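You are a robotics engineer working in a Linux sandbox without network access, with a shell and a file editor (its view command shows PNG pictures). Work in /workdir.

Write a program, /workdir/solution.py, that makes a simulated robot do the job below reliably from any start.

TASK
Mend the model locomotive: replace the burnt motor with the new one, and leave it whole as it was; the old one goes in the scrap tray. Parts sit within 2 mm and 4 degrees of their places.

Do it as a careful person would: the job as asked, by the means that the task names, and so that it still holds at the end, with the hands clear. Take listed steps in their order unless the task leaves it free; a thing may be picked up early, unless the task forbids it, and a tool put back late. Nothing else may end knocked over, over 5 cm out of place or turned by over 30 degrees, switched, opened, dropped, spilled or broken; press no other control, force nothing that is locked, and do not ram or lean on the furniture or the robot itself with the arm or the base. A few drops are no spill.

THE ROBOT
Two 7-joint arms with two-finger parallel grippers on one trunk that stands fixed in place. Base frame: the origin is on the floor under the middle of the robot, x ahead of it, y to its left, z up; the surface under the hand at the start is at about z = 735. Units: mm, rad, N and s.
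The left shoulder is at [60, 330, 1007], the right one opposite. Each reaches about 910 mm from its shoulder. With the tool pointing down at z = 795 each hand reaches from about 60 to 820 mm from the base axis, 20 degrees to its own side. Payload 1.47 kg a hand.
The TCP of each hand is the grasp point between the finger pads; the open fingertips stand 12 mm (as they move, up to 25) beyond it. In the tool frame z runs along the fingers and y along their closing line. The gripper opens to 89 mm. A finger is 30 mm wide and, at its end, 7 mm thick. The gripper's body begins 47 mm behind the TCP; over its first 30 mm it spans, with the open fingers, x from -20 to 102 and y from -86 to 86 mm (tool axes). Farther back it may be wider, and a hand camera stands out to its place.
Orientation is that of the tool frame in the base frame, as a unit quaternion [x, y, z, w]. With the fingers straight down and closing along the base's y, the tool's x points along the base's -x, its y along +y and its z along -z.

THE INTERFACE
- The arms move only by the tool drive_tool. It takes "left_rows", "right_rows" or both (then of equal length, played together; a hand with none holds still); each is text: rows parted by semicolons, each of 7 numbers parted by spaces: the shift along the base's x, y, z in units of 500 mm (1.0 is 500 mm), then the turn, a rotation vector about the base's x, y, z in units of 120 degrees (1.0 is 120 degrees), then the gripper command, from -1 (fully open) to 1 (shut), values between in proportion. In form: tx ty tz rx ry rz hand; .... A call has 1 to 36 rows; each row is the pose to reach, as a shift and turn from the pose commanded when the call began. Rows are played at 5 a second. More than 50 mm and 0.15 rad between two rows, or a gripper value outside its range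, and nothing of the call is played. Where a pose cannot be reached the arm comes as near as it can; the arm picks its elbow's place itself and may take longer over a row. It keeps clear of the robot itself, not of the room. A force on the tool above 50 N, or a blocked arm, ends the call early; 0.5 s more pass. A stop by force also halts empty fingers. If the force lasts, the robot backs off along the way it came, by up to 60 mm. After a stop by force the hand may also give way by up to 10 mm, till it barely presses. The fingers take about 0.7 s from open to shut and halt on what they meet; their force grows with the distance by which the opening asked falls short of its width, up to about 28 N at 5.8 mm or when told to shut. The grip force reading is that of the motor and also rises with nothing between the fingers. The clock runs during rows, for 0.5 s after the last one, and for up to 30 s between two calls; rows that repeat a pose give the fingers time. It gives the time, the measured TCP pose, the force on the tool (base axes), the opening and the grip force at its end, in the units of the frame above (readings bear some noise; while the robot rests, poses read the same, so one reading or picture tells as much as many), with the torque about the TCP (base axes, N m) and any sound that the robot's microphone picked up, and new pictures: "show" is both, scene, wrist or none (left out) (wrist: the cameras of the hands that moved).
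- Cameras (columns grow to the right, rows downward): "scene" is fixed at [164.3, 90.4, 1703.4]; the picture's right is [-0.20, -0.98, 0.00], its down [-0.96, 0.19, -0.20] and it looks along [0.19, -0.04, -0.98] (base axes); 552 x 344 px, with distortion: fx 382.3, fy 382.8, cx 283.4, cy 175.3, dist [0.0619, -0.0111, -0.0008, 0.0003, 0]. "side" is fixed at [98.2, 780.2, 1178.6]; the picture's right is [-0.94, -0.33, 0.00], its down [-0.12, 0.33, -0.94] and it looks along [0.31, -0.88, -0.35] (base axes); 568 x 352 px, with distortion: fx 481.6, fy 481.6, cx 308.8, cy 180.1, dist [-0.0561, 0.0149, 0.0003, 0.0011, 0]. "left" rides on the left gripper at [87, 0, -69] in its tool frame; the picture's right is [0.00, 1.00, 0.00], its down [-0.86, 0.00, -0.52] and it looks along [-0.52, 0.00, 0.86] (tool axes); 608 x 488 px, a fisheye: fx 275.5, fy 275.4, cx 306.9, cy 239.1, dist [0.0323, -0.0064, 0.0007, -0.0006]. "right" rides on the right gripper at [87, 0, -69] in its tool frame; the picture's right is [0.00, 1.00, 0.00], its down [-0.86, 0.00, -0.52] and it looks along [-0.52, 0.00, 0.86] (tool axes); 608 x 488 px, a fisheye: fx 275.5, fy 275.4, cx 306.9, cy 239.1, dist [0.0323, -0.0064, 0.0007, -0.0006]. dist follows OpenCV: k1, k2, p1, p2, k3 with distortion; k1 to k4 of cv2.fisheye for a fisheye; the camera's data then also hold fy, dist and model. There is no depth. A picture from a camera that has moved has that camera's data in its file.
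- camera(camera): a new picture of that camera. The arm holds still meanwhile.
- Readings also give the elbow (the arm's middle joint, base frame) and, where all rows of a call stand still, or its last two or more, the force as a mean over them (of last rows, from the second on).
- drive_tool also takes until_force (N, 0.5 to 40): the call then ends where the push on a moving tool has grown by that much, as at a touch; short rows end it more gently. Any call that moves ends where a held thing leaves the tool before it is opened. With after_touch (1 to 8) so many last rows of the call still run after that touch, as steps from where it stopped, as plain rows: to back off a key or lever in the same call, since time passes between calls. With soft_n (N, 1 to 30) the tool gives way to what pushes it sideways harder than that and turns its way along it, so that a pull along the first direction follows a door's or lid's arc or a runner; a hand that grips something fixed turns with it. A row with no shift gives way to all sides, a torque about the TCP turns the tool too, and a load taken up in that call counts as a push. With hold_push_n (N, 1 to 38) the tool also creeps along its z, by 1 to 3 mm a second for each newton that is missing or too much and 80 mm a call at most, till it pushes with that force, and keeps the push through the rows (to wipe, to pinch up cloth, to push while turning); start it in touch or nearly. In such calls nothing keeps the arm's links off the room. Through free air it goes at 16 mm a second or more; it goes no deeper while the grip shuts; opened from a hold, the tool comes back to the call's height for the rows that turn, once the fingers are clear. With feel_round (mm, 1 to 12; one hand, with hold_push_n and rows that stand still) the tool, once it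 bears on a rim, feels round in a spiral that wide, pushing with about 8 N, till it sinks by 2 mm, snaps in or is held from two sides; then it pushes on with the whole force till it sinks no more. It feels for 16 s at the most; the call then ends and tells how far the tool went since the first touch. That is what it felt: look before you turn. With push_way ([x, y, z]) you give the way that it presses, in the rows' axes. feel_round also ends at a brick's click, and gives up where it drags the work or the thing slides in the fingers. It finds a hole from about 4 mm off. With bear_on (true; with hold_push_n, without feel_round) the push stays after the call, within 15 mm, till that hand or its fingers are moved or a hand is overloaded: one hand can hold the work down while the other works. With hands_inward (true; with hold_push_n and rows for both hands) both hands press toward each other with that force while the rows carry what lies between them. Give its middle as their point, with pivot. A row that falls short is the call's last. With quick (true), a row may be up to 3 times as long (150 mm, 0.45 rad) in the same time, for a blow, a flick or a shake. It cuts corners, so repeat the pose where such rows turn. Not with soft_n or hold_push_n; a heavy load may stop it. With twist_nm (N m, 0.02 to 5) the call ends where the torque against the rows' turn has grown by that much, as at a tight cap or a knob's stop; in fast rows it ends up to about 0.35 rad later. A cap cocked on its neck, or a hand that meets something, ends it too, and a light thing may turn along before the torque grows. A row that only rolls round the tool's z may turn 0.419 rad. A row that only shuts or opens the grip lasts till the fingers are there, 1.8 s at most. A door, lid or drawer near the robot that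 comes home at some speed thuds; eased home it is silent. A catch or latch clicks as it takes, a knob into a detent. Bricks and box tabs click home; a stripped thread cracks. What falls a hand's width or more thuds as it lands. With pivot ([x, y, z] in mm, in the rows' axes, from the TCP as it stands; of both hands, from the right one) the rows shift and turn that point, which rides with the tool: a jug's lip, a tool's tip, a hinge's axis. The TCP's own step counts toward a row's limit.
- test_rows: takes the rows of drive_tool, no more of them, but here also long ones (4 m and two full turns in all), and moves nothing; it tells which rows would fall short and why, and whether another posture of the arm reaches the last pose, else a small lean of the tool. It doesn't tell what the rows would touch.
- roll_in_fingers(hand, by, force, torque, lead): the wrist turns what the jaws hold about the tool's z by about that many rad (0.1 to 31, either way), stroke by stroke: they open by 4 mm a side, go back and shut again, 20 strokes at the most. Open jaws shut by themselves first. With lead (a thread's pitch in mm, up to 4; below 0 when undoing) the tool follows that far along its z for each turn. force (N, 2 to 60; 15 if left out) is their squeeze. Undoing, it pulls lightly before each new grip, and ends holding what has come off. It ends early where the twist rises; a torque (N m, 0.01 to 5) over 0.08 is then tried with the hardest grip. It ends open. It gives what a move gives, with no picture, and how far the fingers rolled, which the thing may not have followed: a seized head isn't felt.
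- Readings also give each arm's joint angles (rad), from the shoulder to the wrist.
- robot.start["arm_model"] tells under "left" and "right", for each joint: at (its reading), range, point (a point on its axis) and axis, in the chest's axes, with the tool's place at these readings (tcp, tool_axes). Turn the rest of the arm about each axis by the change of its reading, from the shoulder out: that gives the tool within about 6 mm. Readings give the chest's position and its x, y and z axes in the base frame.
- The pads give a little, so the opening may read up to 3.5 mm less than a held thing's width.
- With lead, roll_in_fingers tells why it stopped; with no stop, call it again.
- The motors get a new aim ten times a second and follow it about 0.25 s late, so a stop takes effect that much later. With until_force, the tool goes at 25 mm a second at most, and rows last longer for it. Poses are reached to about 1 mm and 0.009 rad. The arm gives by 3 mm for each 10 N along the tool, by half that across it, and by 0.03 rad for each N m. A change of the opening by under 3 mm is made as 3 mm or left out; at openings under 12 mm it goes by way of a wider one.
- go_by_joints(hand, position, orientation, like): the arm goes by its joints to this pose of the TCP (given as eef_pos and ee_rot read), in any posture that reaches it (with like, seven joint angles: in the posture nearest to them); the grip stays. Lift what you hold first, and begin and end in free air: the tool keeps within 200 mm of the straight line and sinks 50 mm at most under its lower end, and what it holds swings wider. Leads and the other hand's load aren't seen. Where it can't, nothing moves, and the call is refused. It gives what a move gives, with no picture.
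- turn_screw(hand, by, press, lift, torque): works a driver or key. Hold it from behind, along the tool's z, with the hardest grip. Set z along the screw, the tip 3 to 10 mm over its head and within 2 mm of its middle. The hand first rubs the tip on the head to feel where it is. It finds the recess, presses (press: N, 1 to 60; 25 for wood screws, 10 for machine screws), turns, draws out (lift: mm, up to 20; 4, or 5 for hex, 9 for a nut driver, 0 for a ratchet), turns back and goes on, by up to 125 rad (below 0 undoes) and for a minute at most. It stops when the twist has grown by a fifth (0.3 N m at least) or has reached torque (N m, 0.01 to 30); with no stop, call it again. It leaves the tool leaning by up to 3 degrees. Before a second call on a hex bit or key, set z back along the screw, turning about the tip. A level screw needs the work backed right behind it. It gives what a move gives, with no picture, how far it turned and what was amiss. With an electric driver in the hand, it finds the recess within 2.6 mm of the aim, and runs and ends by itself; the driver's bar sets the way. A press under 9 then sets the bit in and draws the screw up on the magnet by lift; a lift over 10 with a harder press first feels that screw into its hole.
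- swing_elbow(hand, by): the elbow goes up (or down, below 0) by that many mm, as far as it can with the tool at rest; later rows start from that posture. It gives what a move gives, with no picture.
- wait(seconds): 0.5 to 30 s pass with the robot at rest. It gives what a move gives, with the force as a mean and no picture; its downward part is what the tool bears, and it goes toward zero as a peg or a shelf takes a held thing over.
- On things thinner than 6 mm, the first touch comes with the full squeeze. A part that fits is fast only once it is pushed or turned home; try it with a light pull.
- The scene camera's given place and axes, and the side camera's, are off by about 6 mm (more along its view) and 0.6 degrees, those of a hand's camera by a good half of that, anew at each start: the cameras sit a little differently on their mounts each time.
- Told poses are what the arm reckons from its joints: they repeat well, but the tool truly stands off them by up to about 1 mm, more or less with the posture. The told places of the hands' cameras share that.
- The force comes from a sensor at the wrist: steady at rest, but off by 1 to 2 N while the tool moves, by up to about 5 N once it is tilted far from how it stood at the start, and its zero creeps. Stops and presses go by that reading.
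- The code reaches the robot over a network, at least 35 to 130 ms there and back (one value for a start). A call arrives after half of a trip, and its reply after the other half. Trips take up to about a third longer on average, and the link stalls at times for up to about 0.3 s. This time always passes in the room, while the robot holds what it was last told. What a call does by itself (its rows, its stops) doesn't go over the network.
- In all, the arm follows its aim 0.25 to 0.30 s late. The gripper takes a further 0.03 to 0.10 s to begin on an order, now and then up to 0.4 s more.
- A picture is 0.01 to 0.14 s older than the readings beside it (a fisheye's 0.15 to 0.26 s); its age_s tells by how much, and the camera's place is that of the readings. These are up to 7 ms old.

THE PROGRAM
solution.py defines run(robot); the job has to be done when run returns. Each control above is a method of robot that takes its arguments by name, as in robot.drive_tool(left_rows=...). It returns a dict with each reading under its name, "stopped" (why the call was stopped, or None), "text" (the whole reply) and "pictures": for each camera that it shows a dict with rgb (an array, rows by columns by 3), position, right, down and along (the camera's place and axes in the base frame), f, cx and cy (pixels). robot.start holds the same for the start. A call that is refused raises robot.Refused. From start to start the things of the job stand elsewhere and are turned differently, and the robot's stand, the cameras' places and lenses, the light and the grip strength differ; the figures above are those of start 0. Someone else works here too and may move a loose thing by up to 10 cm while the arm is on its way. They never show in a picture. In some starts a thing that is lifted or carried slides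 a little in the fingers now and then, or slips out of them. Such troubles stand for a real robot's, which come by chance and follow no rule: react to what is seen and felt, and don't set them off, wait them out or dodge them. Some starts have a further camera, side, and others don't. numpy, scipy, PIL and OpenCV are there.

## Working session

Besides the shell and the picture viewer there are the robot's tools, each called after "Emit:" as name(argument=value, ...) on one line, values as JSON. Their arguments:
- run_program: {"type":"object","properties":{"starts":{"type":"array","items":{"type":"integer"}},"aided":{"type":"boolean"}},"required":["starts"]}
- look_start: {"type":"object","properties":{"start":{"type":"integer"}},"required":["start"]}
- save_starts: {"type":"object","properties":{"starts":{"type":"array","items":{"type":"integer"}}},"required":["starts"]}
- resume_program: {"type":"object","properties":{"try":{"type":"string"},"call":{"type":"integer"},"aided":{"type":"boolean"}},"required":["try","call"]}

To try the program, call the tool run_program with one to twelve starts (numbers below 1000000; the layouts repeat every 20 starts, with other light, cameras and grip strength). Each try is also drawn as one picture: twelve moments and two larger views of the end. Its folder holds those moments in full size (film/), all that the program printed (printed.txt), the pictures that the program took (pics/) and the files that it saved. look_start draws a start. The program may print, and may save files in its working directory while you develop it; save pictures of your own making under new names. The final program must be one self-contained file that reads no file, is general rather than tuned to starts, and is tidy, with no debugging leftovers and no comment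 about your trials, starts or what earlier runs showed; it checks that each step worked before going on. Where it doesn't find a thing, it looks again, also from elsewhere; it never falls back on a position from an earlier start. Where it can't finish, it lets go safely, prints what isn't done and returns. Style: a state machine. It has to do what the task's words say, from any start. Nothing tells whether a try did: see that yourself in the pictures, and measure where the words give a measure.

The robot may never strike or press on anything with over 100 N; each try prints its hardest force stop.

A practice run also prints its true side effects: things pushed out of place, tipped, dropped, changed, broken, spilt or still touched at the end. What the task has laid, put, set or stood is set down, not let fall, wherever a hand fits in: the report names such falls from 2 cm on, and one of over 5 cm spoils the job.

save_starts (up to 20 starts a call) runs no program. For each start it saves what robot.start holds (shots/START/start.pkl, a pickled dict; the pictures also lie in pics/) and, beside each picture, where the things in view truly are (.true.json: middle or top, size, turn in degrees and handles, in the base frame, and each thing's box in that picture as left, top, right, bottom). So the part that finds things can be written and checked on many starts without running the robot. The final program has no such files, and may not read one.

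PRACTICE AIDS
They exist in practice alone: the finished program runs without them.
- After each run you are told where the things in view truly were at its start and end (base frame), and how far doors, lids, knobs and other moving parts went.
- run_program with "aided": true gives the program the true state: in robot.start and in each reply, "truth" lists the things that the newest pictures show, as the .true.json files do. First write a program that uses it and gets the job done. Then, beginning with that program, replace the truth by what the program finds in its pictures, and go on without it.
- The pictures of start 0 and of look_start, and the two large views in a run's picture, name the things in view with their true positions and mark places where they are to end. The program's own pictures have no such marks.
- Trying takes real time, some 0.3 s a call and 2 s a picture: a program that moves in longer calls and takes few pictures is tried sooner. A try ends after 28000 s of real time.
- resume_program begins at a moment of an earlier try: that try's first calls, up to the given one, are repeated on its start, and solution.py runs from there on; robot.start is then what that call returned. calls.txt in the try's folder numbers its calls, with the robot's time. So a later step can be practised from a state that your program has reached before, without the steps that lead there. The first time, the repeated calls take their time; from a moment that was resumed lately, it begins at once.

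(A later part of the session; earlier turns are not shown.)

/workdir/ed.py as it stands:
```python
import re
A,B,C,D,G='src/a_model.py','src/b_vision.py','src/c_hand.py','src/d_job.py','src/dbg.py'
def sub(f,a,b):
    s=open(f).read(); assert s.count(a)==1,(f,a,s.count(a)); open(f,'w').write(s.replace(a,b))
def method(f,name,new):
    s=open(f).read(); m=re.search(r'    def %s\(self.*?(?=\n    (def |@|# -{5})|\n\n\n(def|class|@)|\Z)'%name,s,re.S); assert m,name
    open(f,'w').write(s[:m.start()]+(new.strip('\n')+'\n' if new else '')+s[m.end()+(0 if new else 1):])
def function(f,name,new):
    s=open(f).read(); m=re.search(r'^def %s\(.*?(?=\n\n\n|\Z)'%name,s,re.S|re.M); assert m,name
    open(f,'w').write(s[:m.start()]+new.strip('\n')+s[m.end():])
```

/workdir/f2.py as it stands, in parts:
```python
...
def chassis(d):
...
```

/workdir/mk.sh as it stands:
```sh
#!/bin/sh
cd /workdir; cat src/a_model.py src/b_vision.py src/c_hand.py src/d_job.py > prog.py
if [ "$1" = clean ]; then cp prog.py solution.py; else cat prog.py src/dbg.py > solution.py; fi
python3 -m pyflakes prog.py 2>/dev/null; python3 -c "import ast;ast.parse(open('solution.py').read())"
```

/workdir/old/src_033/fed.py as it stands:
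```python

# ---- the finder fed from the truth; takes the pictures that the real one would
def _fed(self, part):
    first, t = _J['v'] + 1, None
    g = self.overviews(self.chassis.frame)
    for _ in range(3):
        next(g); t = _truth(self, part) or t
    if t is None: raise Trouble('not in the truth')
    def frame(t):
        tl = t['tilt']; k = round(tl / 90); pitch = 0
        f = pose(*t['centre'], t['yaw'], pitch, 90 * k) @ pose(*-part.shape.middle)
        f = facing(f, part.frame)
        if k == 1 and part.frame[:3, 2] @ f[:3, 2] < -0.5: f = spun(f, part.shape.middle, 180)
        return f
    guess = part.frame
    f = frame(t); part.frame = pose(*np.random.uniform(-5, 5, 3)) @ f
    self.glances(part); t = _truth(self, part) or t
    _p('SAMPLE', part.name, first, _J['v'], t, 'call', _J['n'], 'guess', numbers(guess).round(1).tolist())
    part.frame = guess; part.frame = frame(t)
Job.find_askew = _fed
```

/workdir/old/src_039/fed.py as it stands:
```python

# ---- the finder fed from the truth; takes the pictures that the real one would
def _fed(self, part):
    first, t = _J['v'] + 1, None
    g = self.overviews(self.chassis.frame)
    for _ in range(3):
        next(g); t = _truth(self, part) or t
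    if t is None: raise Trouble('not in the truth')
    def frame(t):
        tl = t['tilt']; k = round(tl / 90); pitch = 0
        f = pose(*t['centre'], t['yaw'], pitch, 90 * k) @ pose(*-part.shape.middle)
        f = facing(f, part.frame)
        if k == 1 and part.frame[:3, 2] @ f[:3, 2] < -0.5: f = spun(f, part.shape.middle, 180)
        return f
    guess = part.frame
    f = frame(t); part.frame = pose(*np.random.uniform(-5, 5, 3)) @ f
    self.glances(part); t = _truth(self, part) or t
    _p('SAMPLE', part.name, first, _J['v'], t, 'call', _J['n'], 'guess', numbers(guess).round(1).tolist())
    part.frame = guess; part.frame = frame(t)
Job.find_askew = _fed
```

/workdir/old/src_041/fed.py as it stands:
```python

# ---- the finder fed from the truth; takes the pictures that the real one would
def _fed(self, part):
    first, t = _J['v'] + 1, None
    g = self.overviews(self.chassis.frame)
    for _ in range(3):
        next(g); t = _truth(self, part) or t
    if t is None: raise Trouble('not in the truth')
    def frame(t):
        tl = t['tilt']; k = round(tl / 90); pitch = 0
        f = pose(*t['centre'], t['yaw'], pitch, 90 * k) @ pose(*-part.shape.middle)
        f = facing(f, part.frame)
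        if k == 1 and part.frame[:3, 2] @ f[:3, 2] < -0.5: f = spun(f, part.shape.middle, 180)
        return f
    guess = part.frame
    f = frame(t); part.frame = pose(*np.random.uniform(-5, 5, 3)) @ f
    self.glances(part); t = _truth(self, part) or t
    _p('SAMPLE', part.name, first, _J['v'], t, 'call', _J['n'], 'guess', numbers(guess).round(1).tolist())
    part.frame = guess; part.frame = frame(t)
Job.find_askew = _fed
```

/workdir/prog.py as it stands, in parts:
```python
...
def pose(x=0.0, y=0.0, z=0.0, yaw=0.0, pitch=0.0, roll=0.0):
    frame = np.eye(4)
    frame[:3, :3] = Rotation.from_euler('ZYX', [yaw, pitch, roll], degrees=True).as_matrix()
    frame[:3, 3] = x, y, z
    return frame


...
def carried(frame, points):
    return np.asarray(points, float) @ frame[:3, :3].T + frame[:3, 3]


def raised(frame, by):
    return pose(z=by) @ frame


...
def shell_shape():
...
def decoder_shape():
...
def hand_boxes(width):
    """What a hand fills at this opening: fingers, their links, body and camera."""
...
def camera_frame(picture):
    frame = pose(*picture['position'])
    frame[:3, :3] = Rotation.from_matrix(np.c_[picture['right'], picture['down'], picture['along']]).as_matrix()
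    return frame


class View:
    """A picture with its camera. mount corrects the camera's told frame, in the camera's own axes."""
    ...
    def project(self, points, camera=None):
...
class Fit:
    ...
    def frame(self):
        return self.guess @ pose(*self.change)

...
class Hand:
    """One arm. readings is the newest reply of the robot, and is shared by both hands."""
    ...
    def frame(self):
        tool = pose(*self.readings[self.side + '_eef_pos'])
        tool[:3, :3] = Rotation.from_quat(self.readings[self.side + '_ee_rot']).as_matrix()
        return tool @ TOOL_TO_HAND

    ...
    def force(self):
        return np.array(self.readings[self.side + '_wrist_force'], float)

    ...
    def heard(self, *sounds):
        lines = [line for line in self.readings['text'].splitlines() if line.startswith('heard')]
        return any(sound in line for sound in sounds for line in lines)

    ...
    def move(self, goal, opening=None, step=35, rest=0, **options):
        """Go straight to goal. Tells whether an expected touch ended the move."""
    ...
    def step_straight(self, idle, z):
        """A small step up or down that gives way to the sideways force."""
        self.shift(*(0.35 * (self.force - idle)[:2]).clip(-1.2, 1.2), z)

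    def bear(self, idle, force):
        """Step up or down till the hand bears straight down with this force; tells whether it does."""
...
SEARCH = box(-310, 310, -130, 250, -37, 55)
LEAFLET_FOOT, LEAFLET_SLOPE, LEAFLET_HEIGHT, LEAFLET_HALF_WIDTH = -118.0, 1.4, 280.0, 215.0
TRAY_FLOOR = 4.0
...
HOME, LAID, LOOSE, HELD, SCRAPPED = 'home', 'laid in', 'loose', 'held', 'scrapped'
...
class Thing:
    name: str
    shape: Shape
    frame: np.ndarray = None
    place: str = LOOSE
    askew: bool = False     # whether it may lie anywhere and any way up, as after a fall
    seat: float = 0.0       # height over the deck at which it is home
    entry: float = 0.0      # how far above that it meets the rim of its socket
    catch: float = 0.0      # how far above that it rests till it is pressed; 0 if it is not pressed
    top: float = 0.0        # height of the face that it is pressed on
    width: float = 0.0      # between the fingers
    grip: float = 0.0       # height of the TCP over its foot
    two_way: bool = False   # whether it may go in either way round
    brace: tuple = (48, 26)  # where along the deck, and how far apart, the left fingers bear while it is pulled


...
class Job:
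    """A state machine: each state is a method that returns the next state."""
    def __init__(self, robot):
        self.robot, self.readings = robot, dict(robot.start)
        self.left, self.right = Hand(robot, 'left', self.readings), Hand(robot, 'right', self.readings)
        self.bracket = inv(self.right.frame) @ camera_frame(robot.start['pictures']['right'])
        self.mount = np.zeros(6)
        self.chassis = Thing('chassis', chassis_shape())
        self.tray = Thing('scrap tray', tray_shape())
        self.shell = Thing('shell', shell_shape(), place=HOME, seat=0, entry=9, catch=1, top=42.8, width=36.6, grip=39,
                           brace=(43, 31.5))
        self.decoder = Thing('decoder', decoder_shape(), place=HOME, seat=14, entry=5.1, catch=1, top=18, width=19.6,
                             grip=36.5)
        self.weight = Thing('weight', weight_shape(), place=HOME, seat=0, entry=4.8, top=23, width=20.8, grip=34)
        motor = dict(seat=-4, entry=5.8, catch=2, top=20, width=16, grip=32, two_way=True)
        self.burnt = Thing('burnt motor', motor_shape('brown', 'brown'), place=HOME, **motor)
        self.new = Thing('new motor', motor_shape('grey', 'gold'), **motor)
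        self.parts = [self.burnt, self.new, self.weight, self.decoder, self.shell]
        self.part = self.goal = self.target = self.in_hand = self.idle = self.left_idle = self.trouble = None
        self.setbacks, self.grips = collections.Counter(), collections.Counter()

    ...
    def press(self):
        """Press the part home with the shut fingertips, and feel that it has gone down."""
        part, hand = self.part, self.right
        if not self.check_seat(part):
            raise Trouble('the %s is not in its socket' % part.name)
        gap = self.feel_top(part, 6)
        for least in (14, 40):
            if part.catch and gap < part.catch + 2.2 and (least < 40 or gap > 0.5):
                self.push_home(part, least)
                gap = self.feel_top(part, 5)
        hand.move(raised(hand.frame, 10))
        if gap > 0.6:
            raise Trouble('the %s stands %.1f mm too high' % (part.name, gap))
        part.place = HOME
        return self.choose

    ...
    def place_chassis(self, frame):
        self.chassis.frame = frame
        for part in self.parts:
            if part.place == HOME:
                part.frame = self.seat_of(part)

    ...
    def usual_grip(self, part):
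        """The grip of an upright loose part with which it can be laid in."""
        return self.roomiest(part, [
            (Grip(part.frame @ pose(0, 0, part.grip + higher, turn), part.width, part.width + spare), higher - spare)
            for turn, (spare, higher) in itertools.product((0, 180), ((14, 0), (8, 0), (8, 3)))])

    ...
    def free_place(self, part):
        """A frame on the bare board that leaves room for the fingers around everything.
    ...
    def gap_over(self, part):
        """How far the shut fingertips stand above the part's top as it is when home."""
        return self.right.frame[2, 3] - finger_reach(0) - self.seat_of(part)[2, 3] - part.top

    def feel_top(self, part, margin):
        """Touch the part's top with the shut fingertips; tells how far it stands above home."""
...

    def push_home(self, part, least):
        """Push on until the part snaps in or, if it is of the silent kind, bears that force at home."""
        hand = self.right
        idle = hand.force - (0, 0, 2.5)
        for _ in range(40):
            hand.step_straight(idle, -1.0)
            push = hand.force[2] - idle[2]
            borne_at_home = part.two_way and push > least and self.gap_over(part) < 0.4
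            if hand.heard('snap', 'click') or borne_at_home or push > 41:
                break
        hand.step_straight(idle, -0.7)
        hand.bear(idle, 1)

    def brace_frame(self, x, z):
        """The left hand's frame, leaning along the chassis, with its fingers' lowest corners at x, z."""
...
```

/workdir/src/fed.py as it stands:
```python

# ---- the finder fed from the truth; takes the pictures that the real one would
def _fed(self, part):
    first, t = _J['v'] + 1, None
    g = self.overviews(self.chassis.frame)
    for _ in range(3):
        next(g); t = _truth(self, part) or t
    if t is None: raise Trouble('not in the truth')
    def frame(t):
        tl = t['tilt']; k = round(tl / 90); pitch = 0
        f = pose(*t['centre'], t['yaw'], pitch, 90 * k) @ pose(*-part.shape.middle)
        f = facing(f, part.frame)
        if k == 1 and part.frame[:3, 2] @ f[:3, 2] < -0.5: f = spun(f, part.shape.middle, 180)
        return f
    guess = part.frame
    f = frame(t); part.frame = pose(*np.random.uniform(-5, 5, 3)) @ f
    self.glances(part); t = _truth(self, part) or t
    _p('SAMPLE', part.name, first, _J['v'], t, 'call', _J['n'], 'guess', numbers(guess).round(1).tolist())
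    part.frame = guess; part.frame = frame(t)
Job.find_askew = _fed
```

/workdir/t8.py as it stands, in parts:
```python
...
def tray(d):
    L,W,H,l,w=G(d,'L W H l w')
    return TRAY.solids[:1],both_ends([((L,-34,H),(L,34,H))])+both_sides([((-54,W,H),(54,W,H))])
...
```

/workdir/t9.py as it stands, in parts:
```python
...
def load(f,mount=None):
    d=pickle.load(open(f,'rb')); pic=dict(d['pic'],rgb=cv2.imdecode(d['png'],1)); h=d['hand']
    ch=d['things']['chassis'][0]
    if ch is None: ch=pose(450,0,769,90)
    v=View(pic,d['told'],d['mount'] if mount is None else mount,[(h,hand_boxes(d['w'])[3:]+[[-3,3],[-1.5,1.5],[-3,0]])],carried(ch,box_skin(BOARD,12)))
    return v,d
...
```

```bash
cd /workdir; cat > t30.py <<'EOF'
# free-air forces: calls of the right hand near the leaflet with an unexplained sideways force
import re,glob,sys
import numpy as np
for f in sorted(glob.glob('runs/0[34][19]_start*/log.txt')):
    st='';cx=None
    for l in open(f):
        if l.startswith('STATE'): st=' '.join(l.split()[1:3])
        m=re.match(r'\s+FIT v\S+ h43 \[\s*(\S+)',l)
        if m and cx is None: cx=float(m[1])
        m=re.match(r'\s+(\d+) r n\d+ \[([^\]]*)\] e \[[^\]]*\] F \[([^\]]*)\] T \[[^\]]*\] w (\S+)',l)
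        if m and cx and st.split()[0] in('locate','search','survey','set_down','measure_locomotive','grip','inspect'):
            p=np.array(m[2].split(),float);F=np.array(m[3].split(),float)
            if p[0]-cx>88 and float(m[4])>80: print(f[5:17],m[1],st,'dx %.0f z %.0f yaw %.0f'%(p[0]-cx,p[2]-744,p[3]),F)
EOF
python3 t30.py | head -50
cat > t31.py <<'EOF'
# gaps in press: z of first touch, of later touches, snap
import re,glob
import numpy as np
for f in sorted(glob.glob('runs/0[34][19]_start1??/log.txt')):
    st='';out=[];deck=None;touch=False
    for l in open(f):
        if l.startswith('STATE'):
            st=l.split()[1]; part=l.split()[2]
            if st=='press': out.append('| '+part[:3])
        m=re.match(r'\s+(\d+) r n\d+ \[([^\]]*)\] e \[[^\]]*\] F \[([^\]]*)\]',l)
        if not m: continue
        z=float(m[2].split()[2]);F=float(m[3].split()[2])
        if st=='measure_locomotive':
            if 'until_force' in l and 'stopped' in l: touch=True; deck=z-42.8
            elif touch and z-42.8<deck+1: deck=z-42.8
        if st=='press':
            top={'new':16,'wei':23,'dec':32,'she':42.8}[part[:3]]
            if 'stopped' in l: out.append('%.1f'%(z-deck-top))
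            if 'heard' in l: out.append('S%.0f'%F)
    print(f[14:17],*out)
EOF
python3 t31.py
```

```text
039_start105 168 search burnt dx 94 z 98 yaw -268 [-0.7  0.1  0.1]
039_start105 169 search burnt dx 94 z 98 yaw -268 [-0.1  0.1 -0.1]
041_start116 184 search burnt dx 99 z 98 yaw -277 [ 0.1  0.6 -0.2]
041_start116 185 search burnt dx 99 z 98 yaw -277 [ 0.1  0.1 -0.3]
041_start116 334 search weight dx 137 z 125 yaw -258 [-1.2  0.4  2.3]
041_start116 335 search weight dx 136 z 125 yaw -258 [-0.9  0.4  1.8]
041_start123 254 locate weight dx 103 z 77 yaw -273 [-1.  -1.   1.2]
041_start123 255 locate weight dx 103 z 77 yaw -273 [-0.7 -0.4  0.6]
041_start123 256 locate weight dx 103 z 254 yaw -273 [ 0.  -0.5  0. ]
041_start123 259 locate weight dx 109 z 85 yaw -275 [-0.8  0.   1.3]
041_start123 260 locate weight dx 109 z 85 yaw -275 [-0.4 -0.5  0.1]
041_start123 261 search weight dx 108 z 254 yaw -275 [-0.1 -0.6 -0.3]
041_start123 270 search weight dx 104 z 87 yaw -272 [-0.6 -0.5  0. ]
041_start123 271 search weight dx 104 z 87 yaw -272 [-0.4 -0.7  0. ]
041_start123 272 search weight dx 107 z 87 yaw -272 [ 0.  -0.6  0. ]
041_start123 273 search weight dx 107 z 87 yaw -272 [-0.3 -0.7 -0.1]
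041_start123 277 grip weight dx 98 z 61 yaw -3 [-0.1 -0.5  0. ]
041_start123 278 grip weight dx 98 z 61 yaw -3 [ 0.  -0.7 -0.2]
041_start123 279 grip weight dx 98 z 41 yaw -3 [-0.1 -0.7  0.1]
041_start123 280 grip weight dx 98 z 41 yaw -3 [ 0.  -0.7  0.2]
041_start123 281 grip weight dx 98 z 33 yaw -3 [-0.1 -0.7  0.1]
041_start123 282 grip weight dx 98 z 33 yaw -3 [-0.3 -0.9 -0.1]
041_start123 283 grip weight dx 98 z 35 yaw -3 [-0.1 -0.5 -1.1]
041_start123 284 grip weight dx 98 z 37 yaw -3 [-0.2 -0.7 -1.2]
041_start123 285 grip weight dx 98 z 38 yaw -3 [-0.1 -0.7 -1.2]
104 | new 3.1 0.1 | wei 0.2 | dec 1.5 S10 0.1 | she 1.2 S22 0.2
105 | new 3.1 0.1 | wei 0.1 | dec 1.3 S10 0.1 | she 1.1 S21 -0.0
106 | new 3.5 0.4 | wei 0.2 | dec 1.5 S10 0.4 | she 1.3 S24 0.1
107 | new 3.6 0.4 | wei 0.3 | dec 1.5 S11 0.3 | she 1.3 S19 0.3
108 | new 3.3 0.3 | wei 0.5 | dec 1.5 S8 0.5 | she 1.5 S15 0.4
109 | new 3.1 0.2 | wei 0.1 | dec 1.7 S6 0.3 | she 1.2 S23 0.1
110 | new 3.2 0.1 | wei 0.0 | dec 1.5 S11 0.3 | she 1.2 S28 -0.1
111 | new 3.3 -0.1 | wei 0.1 | dec 1.4 S8 0.2 | she 1.4 S17 0.2
112 | new 3.5 0.5 | wei 0.4 | dec 1.6 S11 0.6 | she 1.6 S24 -0.0
113 | new 3.4 0.3 | wei -0.0 | dec 1.4 S8 0.1 | she 1.2 S16 -0.1
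114 | new 3.6 0.2 | wei 0.2 | dec 1.6 S11 0.4 | she 1.3 S17 0.2
115 | new 3.3 0.1 | wei 0.1 | dec 1.4 S7 0.2 | she 1.1 S20 -0.0
116 | new 3.0 -0.2 | wei -0.0 | dec 1.1 S10 -0.1 | she 0.9 S18 0.1
117 | new 3.4 0.6 | wei 0.2 | dec 1.5 S4 0.5 | she 1.5 S20 0.1
118 | new 3.4 0.5 | wei 0.3 | dec 1.7 S12 0.5 | she 1.4 S26 0.3
119 | new 2.9 -0.0 | wei 0.2 | dec 1.3 S7 0.2 | she 1.2 S29 -0.1
120 | new 3.8 0.6 | wei 0.5 | dec 1.9 S10 0.7 0.7 | dec 1.7 S10 0.6 | she 1.5 S23 0.4
121 | new 3.4 0.2 | wei 0.2 | dec 1.5 S9 0.3 | she 1.2 S18 0.2
122 | new 3.3 0.2 | wei 0.5 | dec 1.5 S13 0.3 | she 1.4 S16 0.2
123 | new 2.8 0.5 | wei 0.3 | dec 1.8 S6 0.6 0.6 | she 1.6 S27 0.4
```

```bash
cd /workdir; ls shots | head -30 | tr '\n' ' '; python3 - <<'EOF'
import json,glob
for f in glob.glob('/workdir/shots/0/pics/*scene*.true.json'):
    d=json.load(open(f))
    for t in (d if isinstance(d,list) else d.get('things',[])):
        if 'leaflet' in t['name']: print(t)
EOF
ls runs/041_start123/film runs/041_start123/pics | head -40 | tr '\n' ' '; cat start0/pics/000_side.json | tr -d '\n ' | cut -c1-500
```

```text
0 1 10 11 12 13 14 15 16 17 18 19 2 3 4 5 6 7 8 9 {'name': 'locomotive leaflet', 'centre': [667.0, 15.0, 877.0], 'size': [420.0, 193.0, 265.0], 'yaw': -90.0, 'tilt': 0, 'foot_top_z': [744.0, 1009.0], 'box': [171, -2, 370, 115]}
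runs/041_start123/film: 00_0s.png 01_39s.png 02_65s.png 03_103s.png 04_149s.png 05_185s.png 06_256s.png 07_318s.png 08_442s.png 09_607s.png 10_673s.png 11_755s.png  runs/041_start123/pics: 000_left.json 000_left.png 000_right.json 000_right.png 000_scene.json 000_scene.png 000_side.json 000_side.png 005_right.json 005_right.png 011_right.json 011_right.png 013_right.json 013_right.png 017_right.json 017_right.png 021_right.json 021_right.png 025_right.json 025_right.png 028_right.json 028_right.png 038_right.json 038_right.png 040_right.json {"position":[98.2,780.2,1178.6],"right":[-0.9441,-0.3298,0.0],"down":[-0.1163,0.3329,-0.9358],"along":[0.3086,-0.8834,-0.3526],"f":481.6,"cx":308.8,"cy":180.1,"fy":481.6,"dist":[-0.0561,0.0149,0.0003,0.0011,0],"model":"radial","age_s":0.098}
```

```bash
cd /workdir; cat > t32.py <<'EOF'
import json,pickle,numpy as np,cv2
from prog import *
tiles=[]
for n in range(20):
    s=pickle.load(open('shots/%d/start.pkl'%n,'rb'))
    for cam in ('side',):
        if cam not in s['pictures']: continue
        p=s['pictures'][cam]
        v=View(p,camera_frame(p),np.zeros(6),[],np.zeros((1,3)))
        for side in ('left','right'):
            h=Hand(None,side,s).frame
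            ray=carried(inv(h),v.camera[:3,3]); ang=abs(ray[0])/norm(ray)
            c=v.project(carried(h,[(0,0,40)]))[0]
            if ang<0.55 or not(60<c[0]<p['rgb'].shape[1]-60 and 40<c[1]<p['rgb'].shape[0]-40): continue
            k=4; im=cv2.resize(p['rgb'][...,::-1],None,fx=k,fy=k,interpolation=cv2.INTER_CUBIC)
            for b in hand_boxes(89)[[0,3,4,5,6,7,8,9,10]]:
                q=[(0,b[1,0],b[2,0]),(0,b[1,1],b[2,0]),(0,b[1,1],b[2,1]),(0,b[1,0],b[2,1])]
                cv2.polylines(im,[((v.project(carried(h,q))+.5)*k).astype(np.int32)],True,(0,255,0),1)
            im=cv2.copyMakeBorder(im,400,400,400,400,0); x,y=(c*k).astype(int)+400
            tiles.append((ang/norm(ray),n,side,round(ang,2),im[y-240:y+240,x-320:x+320]))
tiles.sort(key=lambda t:-t[0]); print([t[1:4] for t in tiles])
cv2.imwrite('m.png',np.hstack([t[4] for t in tiles[:2]]))
EOF
python3 t32.py
```

```text
[(10, 'left', np.float64(0.69)), (1, 'left', np.float64(0.65)), (19, 'left', np.float64(0.67)), (4, 'right', np.float64(0.58)), (7, 'left', np.float64(0.59)), (14, 'left', np.float64(0.62)), (3, 'right', np.float64(0.62)), (9, 'left', np.float64(0.6)), (16, 'right', np.float64(0.58)), (0, 'left', np.float64(0.56)), (11, 'left', np.float64(0.56))]
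```

View /workdir/m.png

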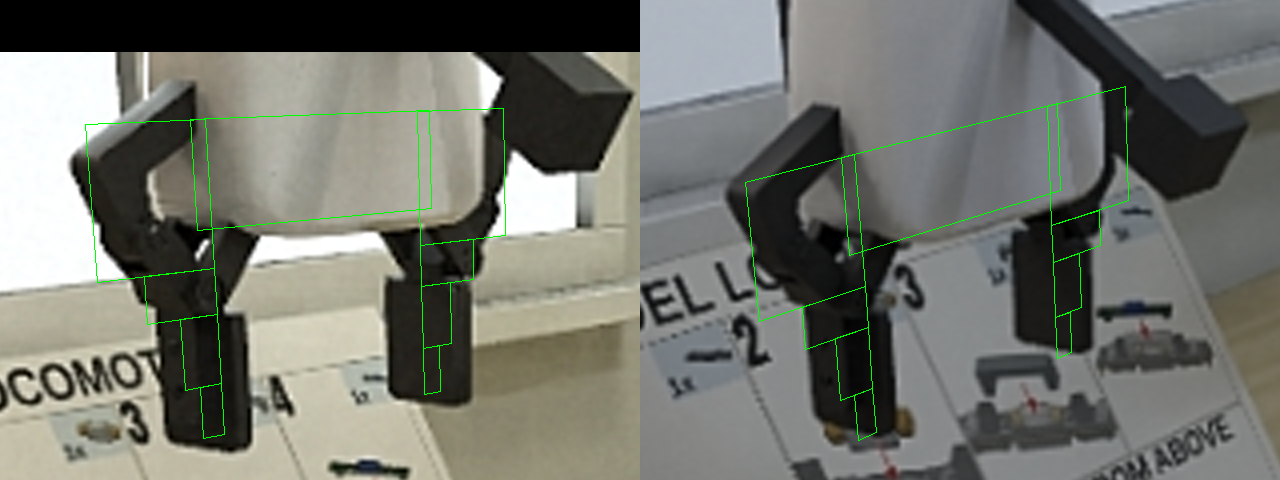

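```bash
cd /workdir; cat > t33.py <<'EOF'
import json,pickle,numpy as np,cv2,glob
from prog import *
tiles=[]
for n in range(20):
    s=pickle.load(open('shots/%d/start.pkl'%n,'rb'))
    if 'side' not in s['pictures']: continue
    d=json.load(open(glob.glob('shots/%d/pics/*scene*.true.json'%n)[0])); d=d if isinstance(d,list) else d['things']
    c=[t for t in d if 'board' in t['name'] and 'cream' in t['name']][0]['centre']
    ch=pose(c[0]-60,c[1],769,90)
    p=s['pictures']['side']; v=View(p,camera_frame(p),np.zeros(6),[],np.zeros((1,3)))
    k=3; im=cv2.resize(p['rgb'][...,::-1],None,fx=k,fy=k,interpolation=cv2.INTER_CUBIC)
    q=carried(ch,[(210,-118,-25),(210,-118-265/1.4,240),(-210,-118-265/1.4,240),(-210,-118,-25)])
    q=np.vstack([np.linspace(q[i],q[(i+1)%4],12) for i in range(4)])
    cv2.polylines(im,[((v.project(q)+.5)*k).astype(np.int32)],True,(0,200,0),1)
    b=carried(ch,[(-98,18,0),(98,18,0),(98,-18,0),(-98,-18,0)])
    cv2.polylines(im,[((v.project(b)+.5)*k).astype(np.int32)],True,(255,0,0),1)
    m=v.project(carried(ch,[(60,-170,80)]))[0]
    im=cv2.copyMakeBorder(im,400,400,400,400,0); x,y=(m*k).astype(int)+400
    ray=carried(inv(ch),v.camera[:3,3])
    tiles.append((abs(ray[0])/norm(ray),n,ray.round(),im[y-330:y+330,x-350:x+350]))
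tiles.sort(key=lambda t:-t[0]); print([t[:3] for t in tiles[:4]])
cv2.imwrite('m.png',np.hstack([t[3] for t in tiles[:2]]))
EOF
python3 t33.py
```

```text
[(np.float64(0.8972821478556932), 13, array([847., 304., 285.])), (np.float64(0.8809794162849056), 15, array([756., 302., 272.])), (np.float64(0.8578290793367513), 12, array([756., 338., 302.])), (np.float64(0.8553003341291692), 6, array([-704.,  261.,  338.]))]
```

View /workdir/m.png

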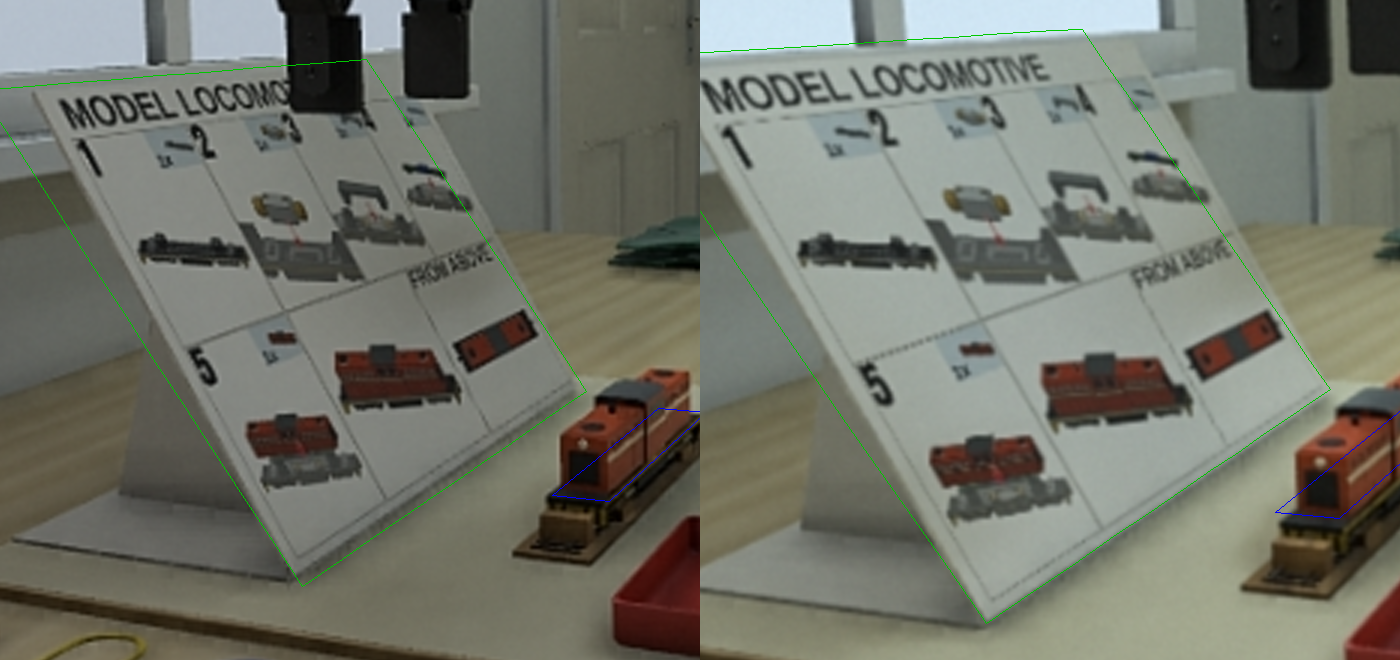

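```bash
cd /workdir
python3 - <<'EOF'
from ed import *
sub(D, "-118.0, 1.4, 280.0, 215.0", "-118.0, 1.73, 280.0, 215.0")
sub(D, """    top: float = 0.0 """, """    clips: bool = False     # whether it snaps in with a sound
    top: float = 0.0 """)
sub(D, """        self.shell = Thing('shell', shell_shape(), place=HOME, seat=0, entry=9, catch=1, top=42.8, width=36.6, grip=39,
                           brace=(43, 31.5))
        self.decoder = Thing('decoder', decoder_shape(), place=HOME, seat=14, entry=5.1, catch=1, top=18, width=19.6,
                             grip=36.5)
""", """        self.shell = Thing('shell', shell_shape(), place=HOME, seat=0, entry=9, catch=1, clips=True, top=42.8,
                           width=36.6, grip=39, brace=(43, 31.5))
        self.decoder = Thing('decoder', decoder_shape(), place=HOME, seat=14, entry=5.1, catch=1, clips=True, top=18,
                             width=19.6, grip=36.5)
""")
sub(D, """        gap = self.feel_top(part, 6)
        for least in (14, 40):
            if part.catch and gap < part.catch + 2.2 and (least < 40 or gap > 0.5):
                self.push_home(part, least)
                gap = self.feel_top(part, 5)
        hand.move(raised(hand.frame, 10))
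        if gap > 0.6:
""", """        gap, snapped = self.feel_top(part, 6), False
        for least in (14, 40):
            if part.catch and not snapped and gap < part.catch + 2.4 and (least < 40 or gap > 0.5):
                snapped = self.push_home(part, least)
                gap = self.feel_top(part, 5)
        hand.move(raised(hand.frame, 10))
        if gap > (0.6 if part.clips and not snapped else 1.1):
""")
method(D, 'push_home', '''
    def push_home(self, part, least):
        """Push on until the part snaps in or, if it has no clips, bears that force at home. Tells if it snapped."""
        hand = self.right
        idle = hand.force - (0, 0, 2.5)
        for _ in range(40):
            hand.step_straight(idle, -1.0)
            push, snapped = hand.force[2] - idle[2], hand.heard('snap', 'click')
            if snapped or push > 41 or (not part.clips and push > least and self.gap_over(part) < 0.4):
                break
        hand.step_straight(idle, -0.7)
        hand.bear(idle, 1)
        return snapped
''')
EOF
./mk.sh; cat > t34.py <<'EOF'
import json,pickle,numpy as np,glob,types
import prog
from prog import *
for n in range(20):
    s=pickle.load(open('shots/%d/start.pkl'%n,'rb'))
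    d=[t for f in glob.glob('shots/%d/pics/*.true.json'%n) for t in (lambda d:d if isinstance(d,list) else d['things'])(json.load(open(f)))]
    T={t['name']:t for t in d if 'centre' in t and 'yaw' in t}
    row=[]
    for slope in (1.4,1.73):
        prog.LEAFLET_SLOPE=slope
        j=Job(types.SimpleNamespace(start=s)); c=T['cream project board']['centre']
        j.place_chassis(pose(c[0]-60,c[1],769,90))
        j.tray.frame=pose(*T['scrap tray']['centre'][:2],744,T['scrap tray']['yaw']); j.new.frame=pose(*T['new motor']['centre'][:2],744,T['new motor']['yaw'])
        for p in (j.shell,j.decoder,j.weight):
            j.part=p; p.place=HELD; j.in_hand=pose(z=-p.grip); j.readings['right_gripper_width']=p.width
            p.frame=j.free_place(p); p.place=LOOSE
        row.append(' '.join('%4.0f,%4.0f(%3.0f)'%(*carried(inv(j.chassis.frame),p.frame[:3,3])[:2],max(-99,j.usual_grip(p).overlap)) for p in (j.shell,j.decoder,j.weight,j.new)))
    print('%2d'%n,row[0],' | ',row[1])
EOF
python3 t34.py
```

```text
 0 -158, -70(-25)    6, -79(-18) -193,  -1(-15)  -44,  61(-35)  |  -158, -64(-26)  -12, 161(-99)   -1, -67(-15)  -44,  61(-35)
 1 -158, -71(-25)  132, -79(-18)  143,  89(-49) -169,  57(-99)  |  -152, -65(-26)  168,  83(-58)   -1, -67(-15) -169,  57(-39)
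 2 -158,  97(-99)   90, -73(-25) -199, -31(-99)  -64, -69(-11)  |  -158,  97(-51) -114, 161(-16) -199, -31(-99)  -64, -69(-11)
 3 -158, -71(-25)  132, -79(-18)   -1, -73(-16)  -62, 160(-99)  |  -158, -65(-26) -174,  65(-99)   -1, -67(-15)  -62, 160(-99)
 4  -26, 152(-99) -174, -67(-35)   89, -73(-23) -151,  66(-89)  |   -26, 152(-99) -174, -67(-29)   -1, -67(-15) -151,  66(-89)
 5 -158, -71(-25)    6, -79(-18) -133,  77(-37)   10,  71(-25)  |  -158, -65(-26) -162,  65(-36) -121, 131(-45)   10,  71(-25)
 6 -146, 134(-99)  -24, -79(-18) -151, -73(-24) -179,  13(-47)  |  -146, 134(-99)  -72, -67(-16)  167, 161(-99) -179,  13(-47)
 7  -44, 152(-99) -174, -67(-35)  -49, -67(-13) -162,  55(-45)  |   -44, 152(-99) -174, -67(-29)  -49, -67(-13) -162,  55(-45)
 8  -92, 133(-99)  144, -79(-18) -181, -61(-41)  -33, -75(-11)  |   -92, 133(-51) -150,  65(-23) -193, -55(-47)  -33, -75(-10)
 9 -158, -70(-25)    6, -79(-18) -127,  77(-32)   21,  69(-17)  |  -158, 115(-99) -150, -67(-29) -193,  -1(-45)   21,  69(-17)
10  -32, 152(-99) -174, -67(-35)  -37, -73(-13) -193,  82(-99)  |   -32, 152(-99) -174, -67(-29)  -25, -67(-13) -193,  82(-99)
11 -158, -71(-25)  132, -79(-18)   -1, -73(-16)  -80, 126(-99)  |  -158, -65(-26)  138, -73(-18)   -1, -67(-15)  -80, 126(-99)
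12  -92, 134(-99)    0, -79(-18) -127, -73(-24) -169,  10(-30)  |   -92, 134(-28)  -72, -67(-16)  -49,  71(-13) -169,  10(-30)
13 -158, -70(-25)    6, -73(-19) -193,  -1(-15) -139, 153(-99)  |  -158, -64(-26)    6, 161(-99)   -7, -67(-15) -139, 153(-99)
14  -98, -70(-25) -156, 149(-99)  149,  89(-49) -179,  39(-43)  |  -128, -64(-23) -156, 149(-99)  149,  89(-49) -179,  39(-36)
15  -38, 152(-99) -174, -67(-35)   -1, -73(-16) -164,  60(-35)  |   -38, 152(-99) -174, -67(-29)   -1, -67(-15) -164,  60(-35)
16 -158, 115(-99) -174, -61(-43)  125, -73(-24)  -23, -54(-13)  |  -158, 115(-99) -174, -49(-60)  173,  89(-56)  -23, -54(-13)
17 -158, -70(-25)    6, -79(-18) -193,  -1(-15)  -54, 158(-99)  |  -158, -64(-26) -174,  65(-99)   -1, -67(-15)  -54, 158(-99)
18 -158, -70(-25)    6, -79(-18) -193,  -1(-15)  -76, 106(-99)  |  -158, -64(-26)    0, -73(-18) -199,  -1( -4)  -76, 106(-99)
19 -158, -70(-25)    6, -73(-19) -193,  -1(-15) -109, 163(-54)  |  -158, -64(-26)  168, 161(-99)   -7, -67(-15) -109, 163(-54)
```

```bash
cd /workdir; grep -c "STATE turn_over" runs/0[34][19]_start1??/log.txt | grep -v ":0"; echo drag; grep -c "STATE drag" runs/0[34][19]_start1??/log.txt | grep -v ":0"; cat src/drop.py dr.sh ev.sh; for s in 119 121; do grep -E "^STATE|TROUBLE" runs/041_start$s/log.txt | sed -E 's/ J .*//; s/STATE //; s/ t=([0-9]+)\.[0-9]/@\1/' | grep -v choose | cut -c1-30 | grep -A7 TROUBLE | tr '\n' ';'; echo; done
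```

```text
drag

# ---- drop hook: lets go of a part at a random moment of a carry, DROPS[name] times
import random as _rnd
_R = {'on': False}
def _truth(j, part):
    nm = {'weight': 'bridge'}.get(part.name, part.name.split()[0])
    return next((t for t in j.readings.get('truth') or [] if nm in t['name'] and 'centre' in t), None)
_carry = Job.carry
def _dcarry(self):
    if 'rng' not in _R: _R['rng'] = _rnd.Random(str(self.robot.start['right_joint angles']) + SEED)
    p = self.part
    _R['on'] = DROPS.get(p.name, 0) > 0 and (not p.askew or p is self.burnt) and (self.goal != LOOSE or DROPS[p.name] % 2 == 0)
    to = self.tray.frame if self.goal == SCRAPPED else self.chassis.frame if self.goal == HOME else self.free_place(p)
    _R['left'] = _R['rng'].uniform(15, 40 + max(norm((to - self.right.frame)[:2, 3]) * (0.6 if self.goal == SCRAPPED else 1), 60))
    try: return _carry(self)
    finally: _R['on'] = False
_dcarry.__name__ = 'carry'; Job.carry = _dcarry
_play2 = Hand.play
def _drop_play(self, frames, opening=None, **o):
    if _R['on'] and self.side == 'right':
        last = self.frame
        for k, f in enumerate(frames):
            _R['left'] -= norm((f - last)[:3, 3]); last = f
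            if _R['left'] < 0:
                _R['on'] = False; here, rows, w = self.frame, [], self.width
                for j, g in enumerate(frames[:k + 4] + [frames[:k + 4][-1]] * 3):
                    turn = Rotation.from_matrix(g[:3, :3] @ here[:3, :3].T).as_rotvec() / np.radians(120)
                    rows.append(' '.join('%.6f' % v for v in np.r_[(g - here)[:3, 3] / 500, turn, 1 if j < k else 1 - 2 * (w + 10) / OPEN]))
                self.readings.update(self.robot.drive_tool(right_rows=';'.join(rows))); _J['n'] += 1
                j = _J['job']; DROPS[j.part.name] -= 1; j.setbacks.clear(); j.grips.clear(); here = self.frame
                _play2(self, [raised(here, 25)] * 2 + [raised(here, 50)] * 2, w + 10)
                _play2(self, [self.frame] * 4, 0, show='both')
                t = _truth(j, j.part)
                _p('DROP', j.part.name, j.goal, 'at', t and (carried(inv(j.chassis.frame), t['centre']), 'yaw', t.get('yaw'), 'tilt', t.get('tilt')), 'call', _J['n'])
                raise Trouble('the right hand was stopped: the held thing left the tool (hook)')
    return _play2(self, frames, opening, **o)
Hand.play = _drop_play
#!/bin/sh
# dr.sh "{'new motor':3}" seed [fed] : solution.py with the drop hook
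cd /workdir; ./mk.sh; echo "DROPS = $1; SEED = '$2'" >> solution.py; cat src/drop.py >> solution.py
[ "$3" = fed ] && cat src/fed.py >> solution.py; true
#!/bin/sh
# ev.sh NNN : drops, samples, troubles
for d in /workdir/runs/$1_start*; do echo "== $(basename $d) $(tail -1 $d/printed.txt | cut -c1-110)"; grep -E "^(TROUBLE|FOUND|STATE (drag|turn_over))" $d/log.txt | grep -v "(hook)" | sed -E "s/'name': '[a-z ]*', //; s/'size': \[[^]]*\], //; s/\.0//g; s/'//g; s/ t=.*//" | cut -c1-${2:-150}; done
TROUBLE carry the right hand w;recover new motor@295;survey new motor@297;search new motor@305;locate new motor@331;grip new motor@336;carry new motor@342;lay_in new motor@350;
TROUBLE carry the right hand w;recover weight@208;survey weight@210;search weight@216;locate burnt motor@243;grip burnt motor@250;pull_off burnt motor@256;carry burnt motor@293;
```

```bash
cd /workdir; ./dr.sh "{'decoder':2,'new motor':3,'weight':1}" e
```

```text
(no output)
```

Emit:
run_program(starts=[76,77,78,79], aided=true)

```text
start 76: the program ran to its end; ended at 1559 s after 896 calls; force stops 0; side effects: none; picture: runs/042_start76/film.png
truly, at the start (base frame, mm): new motor middle [504.0, -108.0, 754.0], turned -121.0 degrees; locomotive shell middle [450.0, -85.0, 790.0], turned -90.0 degrees; scrap tray top [349.0, -54.0, 748.0], turned 79.0 degrees; scrap tray middle [349.0, -54.0, 756.0], turned 79.0 degrees; locomotive chassis middle [450.0, -85.0, 770.0], turned -90.0 degrees; locomotive leaflet middle [667.0, -85.0, 877.0], turned -90.0 degrees; cream project board middle [510.0, -85.0, 749.0], turned -90.0 degrees; blue lead middle [540.0, 321.0, 737.0]
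truly, at the end (base frame, mm): new motor middle [451.0, -84.0, 775.0], turned -90.0 degrees; locomotive shell middle [451.0, -84.0, 790.0], turned -90.0 degrees; burnt motor middle [350.0, -54.0, 758.0], turned -101.0 degrees; scrap tray top [349.0, -54.0, 748.0], turned 79.0 degrees; scrap tray middle [349.0, -54.0, 756.0], turned 79.0 degrees; locomotive chassis middle [451.0, -84.0, 770.0], turned -90.0 degrees; blue lead middle [540.0, 321.0, 737.0]; cream project board middle [510.0, -85.0, 749.0], turned -90.0 degrees; yellow lead middle [625.0, 321.0, 737.0]; blue plug middle [520.0, 475.0, 741.0], turned -180.0 degrees; blue plug middle [560.0, 475.0, 741.0], turned -180.0 degrees; locomotive leaflet middle [674.0, -84.0, 877.0], turned -89.0 degrees; yellow plug middle [605.0, 475.0, 741.0], turned -180.0 degrees; yellow plug middle [645.0, 475.0, 741.0], turned -180.0 degrees
carry: the right hand was stopped: the held thing left the tool (hook)
carry: the right hand was stopped: the held thing left the tool (hook)
carry: the right hand was stopped: the held thing left the tool (hook)
carry: the right hand was stopped: the held thing left the tool (hook)
carry: the right hand was stopped: the held thing left the tool (hook)
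carry: the right hand was stopped: the held thing left the tool (hook)
The locomotive is mended.

start 77: the program ran to its end; ended at 1112 s after 690 calls; force stops 0; side effects: none; picture: runs/042_start77/film.png
truly, at the start (base frame, mm): new motor middle [292.0, -89.0, 754.0], turned -145.0 degrees; locomotive shell middle [450.0, -35.0, 790.0], turned -90.0 degrees; scrap tray top [335.0, 130.0, 748.0], turned -90.0 degrees; locomotive chassis middle [450.0, -35.0, 770.0], turned -90.0 degrees; cream project board middle [510.0, -35.0, 749.0], turned -90.0 degrees; scrap tray middle [335.0, 130.0, 756.0], turned -90.0 degrees; locomotive leaflet middle [667.0, -35.0, 877.0], turned -90.0 degrees
truly, at the end (base frame, mm): new motor middle [450.0, -34.0, 775.0], turned -90.0 degrees; locomotive shell middle [450.0, -34.0, 790.0], turned -90.0 degrees; burnt motor middle [334.0, 130.0, 758.0], turned -90.0 degrees; scrap tray top [335.0, 130.0, 748.0], turned -90.0 degrees; scrap tray middle [335.0, 130.0, 756.0], turned -90.0 degrees; blue lead middle [540.0, 371.0, 737.0]; locomotive chassis middle [450.0, -34.0, 770.0], turned -90.0 degrees; yellow lead middle [625.0, 371.0, 737.0]; cream project board middle [510.0, -35.0, 749.0], turned -90.0 degrees; blue plug middle [520.0, 525.0, 741.0], turned -180.0 degrees; blue plug middle [560.0, 525.0, 741.0], turned -180.0 degrees; yellow plug middle [605.0, 525.0, 741.0], turned -180.0 degrees; yellow plug middle [645.0, 525.0, 741.0], turned -180.0 degrees; locomotive leaflet middle [667.0, -35.0, 877.0], turned -90.0 degrees
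carry: the right hand was stopped: the held thing left the tool (hook)
carry: the right hand was stopped: the held thing left the tool (hook)
carry: the right hand was stopped: the held thing left the tool (hook)
carry: the right hand was stopped: the held thing left the tool (hook)
carry: the right hand was stopped: the held thing left the tool (hook)
carry: the right hand was stopped: the held thing left the tool (hook)
The locomotive is mended.

start 78: the program ran to its end; ended at 1134 s after 695 calls; force stops 0; side effects: none; picture: runs/042_start78/film.png
truly, at the start (base frame, mm): new motor middle [294.0, -11.0, 754.0], turned 124.0 degrees; locomotive shell middle [400.0, 65.0, 790.0], turned -90.0 degrees; scrap tray top [285.0, 230.0, 748.0], turned -90.0 degrees; locomotive leaflet middle [617.0, 65.0, 877.0], turned -90.0 degrees; locomotive chassis middle [400.0, 65.0, 770.0], turned -90.0 degrees; scrap tray middle [285.0, 230.0, 756.0], turned -90.0 degrees; cream project board middle [460.0, 65.0, 749.0], turned -90.0 degrees; blue lead middle [490.0, 471.0, 737.0]; yellow lead middle [575.0, 471.0, 737.0]
truly, at the end (base frame, mm): new motor middle [400.0, 64.0, 775.0], turned -90.0 degrees; locomotive shell middle [399.0, 64.0, 790.0], turned -90.0 degrees; burnt motor middle [285.0, 229.0, 758.0], turned -90.0 degrees; scrap tray top [285.0, 230.0, 748.0], turned -90.0 degrees; scrap tray middle [285.0, 230.0, 756.0], turned -90.0 degrees; blue lead middle [490.0, 471.0, 737.0]; locomotive chassis middle [399.0, 64.0, 770.0], turned -90.0 degrees; yellow lead middle [575.0, 471.0, 737.0]; cream project board middle [460.0, 65.0, 749.0], turned -90.0 degrees; blue plug middle [470.0, 624.0, 741.0], turned 180.0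 degrees; blue plug middle [510.0, 624.0, 741.0], turned -180.0 degrees; yellow plug middle [555.0, 624.0, 741.0], turned -180.0 degrees; yellow plug middle [595.0, 624.0, 741.0], turned 180.0 degrees; locomotive leaflet middle [617.0, 65.0, 877.0], turned -90.0 degrees
carry: the right hand was stopped: the held thing left the tool (hook)
carry: the right hand was stopped: the held thing left the tool (hook)
carry: the right hand was stopped: the held thing left the tool (hook)
carry: the right hand was stopped: the held thing left the tool (hook)
carry: the right hand was stopped: the held thing left the tool (hook)
carry: the right hand was stopped: the held thing left the tool (hook)
The locomotive is mended.

start 79: the program ran to its end; ended at 825 s after 490 calls; force stops 0; side effects: none; picture: runs/042_start79/film.png
truly, at the start (base frame, mm): new motor middle [287.0, -44.0, 754.0], turned 38.0 degrees; locomotive shell middle [450.0, 65.0, 790.0], turned -90.0 degrees; scrap tray top [334.0, 66.0, 748.0], turned 78.0 degrees; locomotive chassis middle [450.0, 65.0, 770.0], turned -90.0 degrees; scrap tray middle [334.0, 66.0, 756.0], turned 78.0 degrees; cream project board middle [510.0, 65.0, 749.0], turned -90.0 degrees; locomotive leaflet middle [667.0, 65.0, 877.0], turned -90.0 degrees; blue lead middle [540.0, 471.0, 737.0]; yellow lead middle [625.0, 471.0, 737.0]
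truly, at the end (base frame, mm): new motor middle [408.0, -1.0, 754.0], turned -91.0 degrees; bridge weight middle [517.0, 58.0, 755.0], turned -90.0 degrees; decoder board middle [305.0, 217.0, 753.0], turned -90.0 degrees; locomotive shell middle [514.0, -92.0, 765.0], turned -90.0 degrees; burnt motor middle [334.0, 66.0, 758.0], turned -102.0 degrees; scrap tray top [334.0, 66.0, 748.0], turned 78.0 degrees; blue lead middle [540.0, 471.0, 737.0]; yellow lead middle [625.0, 471.0, 737.0]; blue plug middle [520.0, 625.0, 741.0], turned -180.0 degrees; locomotive chassis middle [450.0, 66.0, 770.0], turned -90.0 degrees; blue plug middle [560.0, 625.0, 741.0], turned -180.0 degrees; yellow plug middle [605.0, 625.0, 741.0], turned -180.0 degrees; locomotive leaflet middle [667.0, 65.0, 877.0], turned -90.0 degrees; scrap tray middle [334.0, 66.0, 756.0], turned 78.0 degrees; cream project board middle [510.0, 65.0, 749.0], turned -90.0 degrees; yellow plug middle [645.0, 625.0, 741.0], turned -180.0 degrees
carry: the right hand was stopped: the held thing left the tool (hook)
carry: the right hand was stopped: the held thing left the tool (hook)
carry: the right hand was stopped: the held thing left the tool (hook)
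carry: the right hand was stopped: the held thing left the tool (hook)
grip: the fingers met something beside the new motor
grip: the fingers met something beside the new motor
grip: the fingers met something beside the new motor
grip: the fingers met something beside the new motor
grip: the fingers met something beside the new motor
grip: the fingers met something beside the new motor
grip: the fingers met something beside the new motor
grip: the fingers met something beside the new motor
Not done: the new motor is not in place; the weight is not in place; the decoder is not in place; the shell is not in place
```

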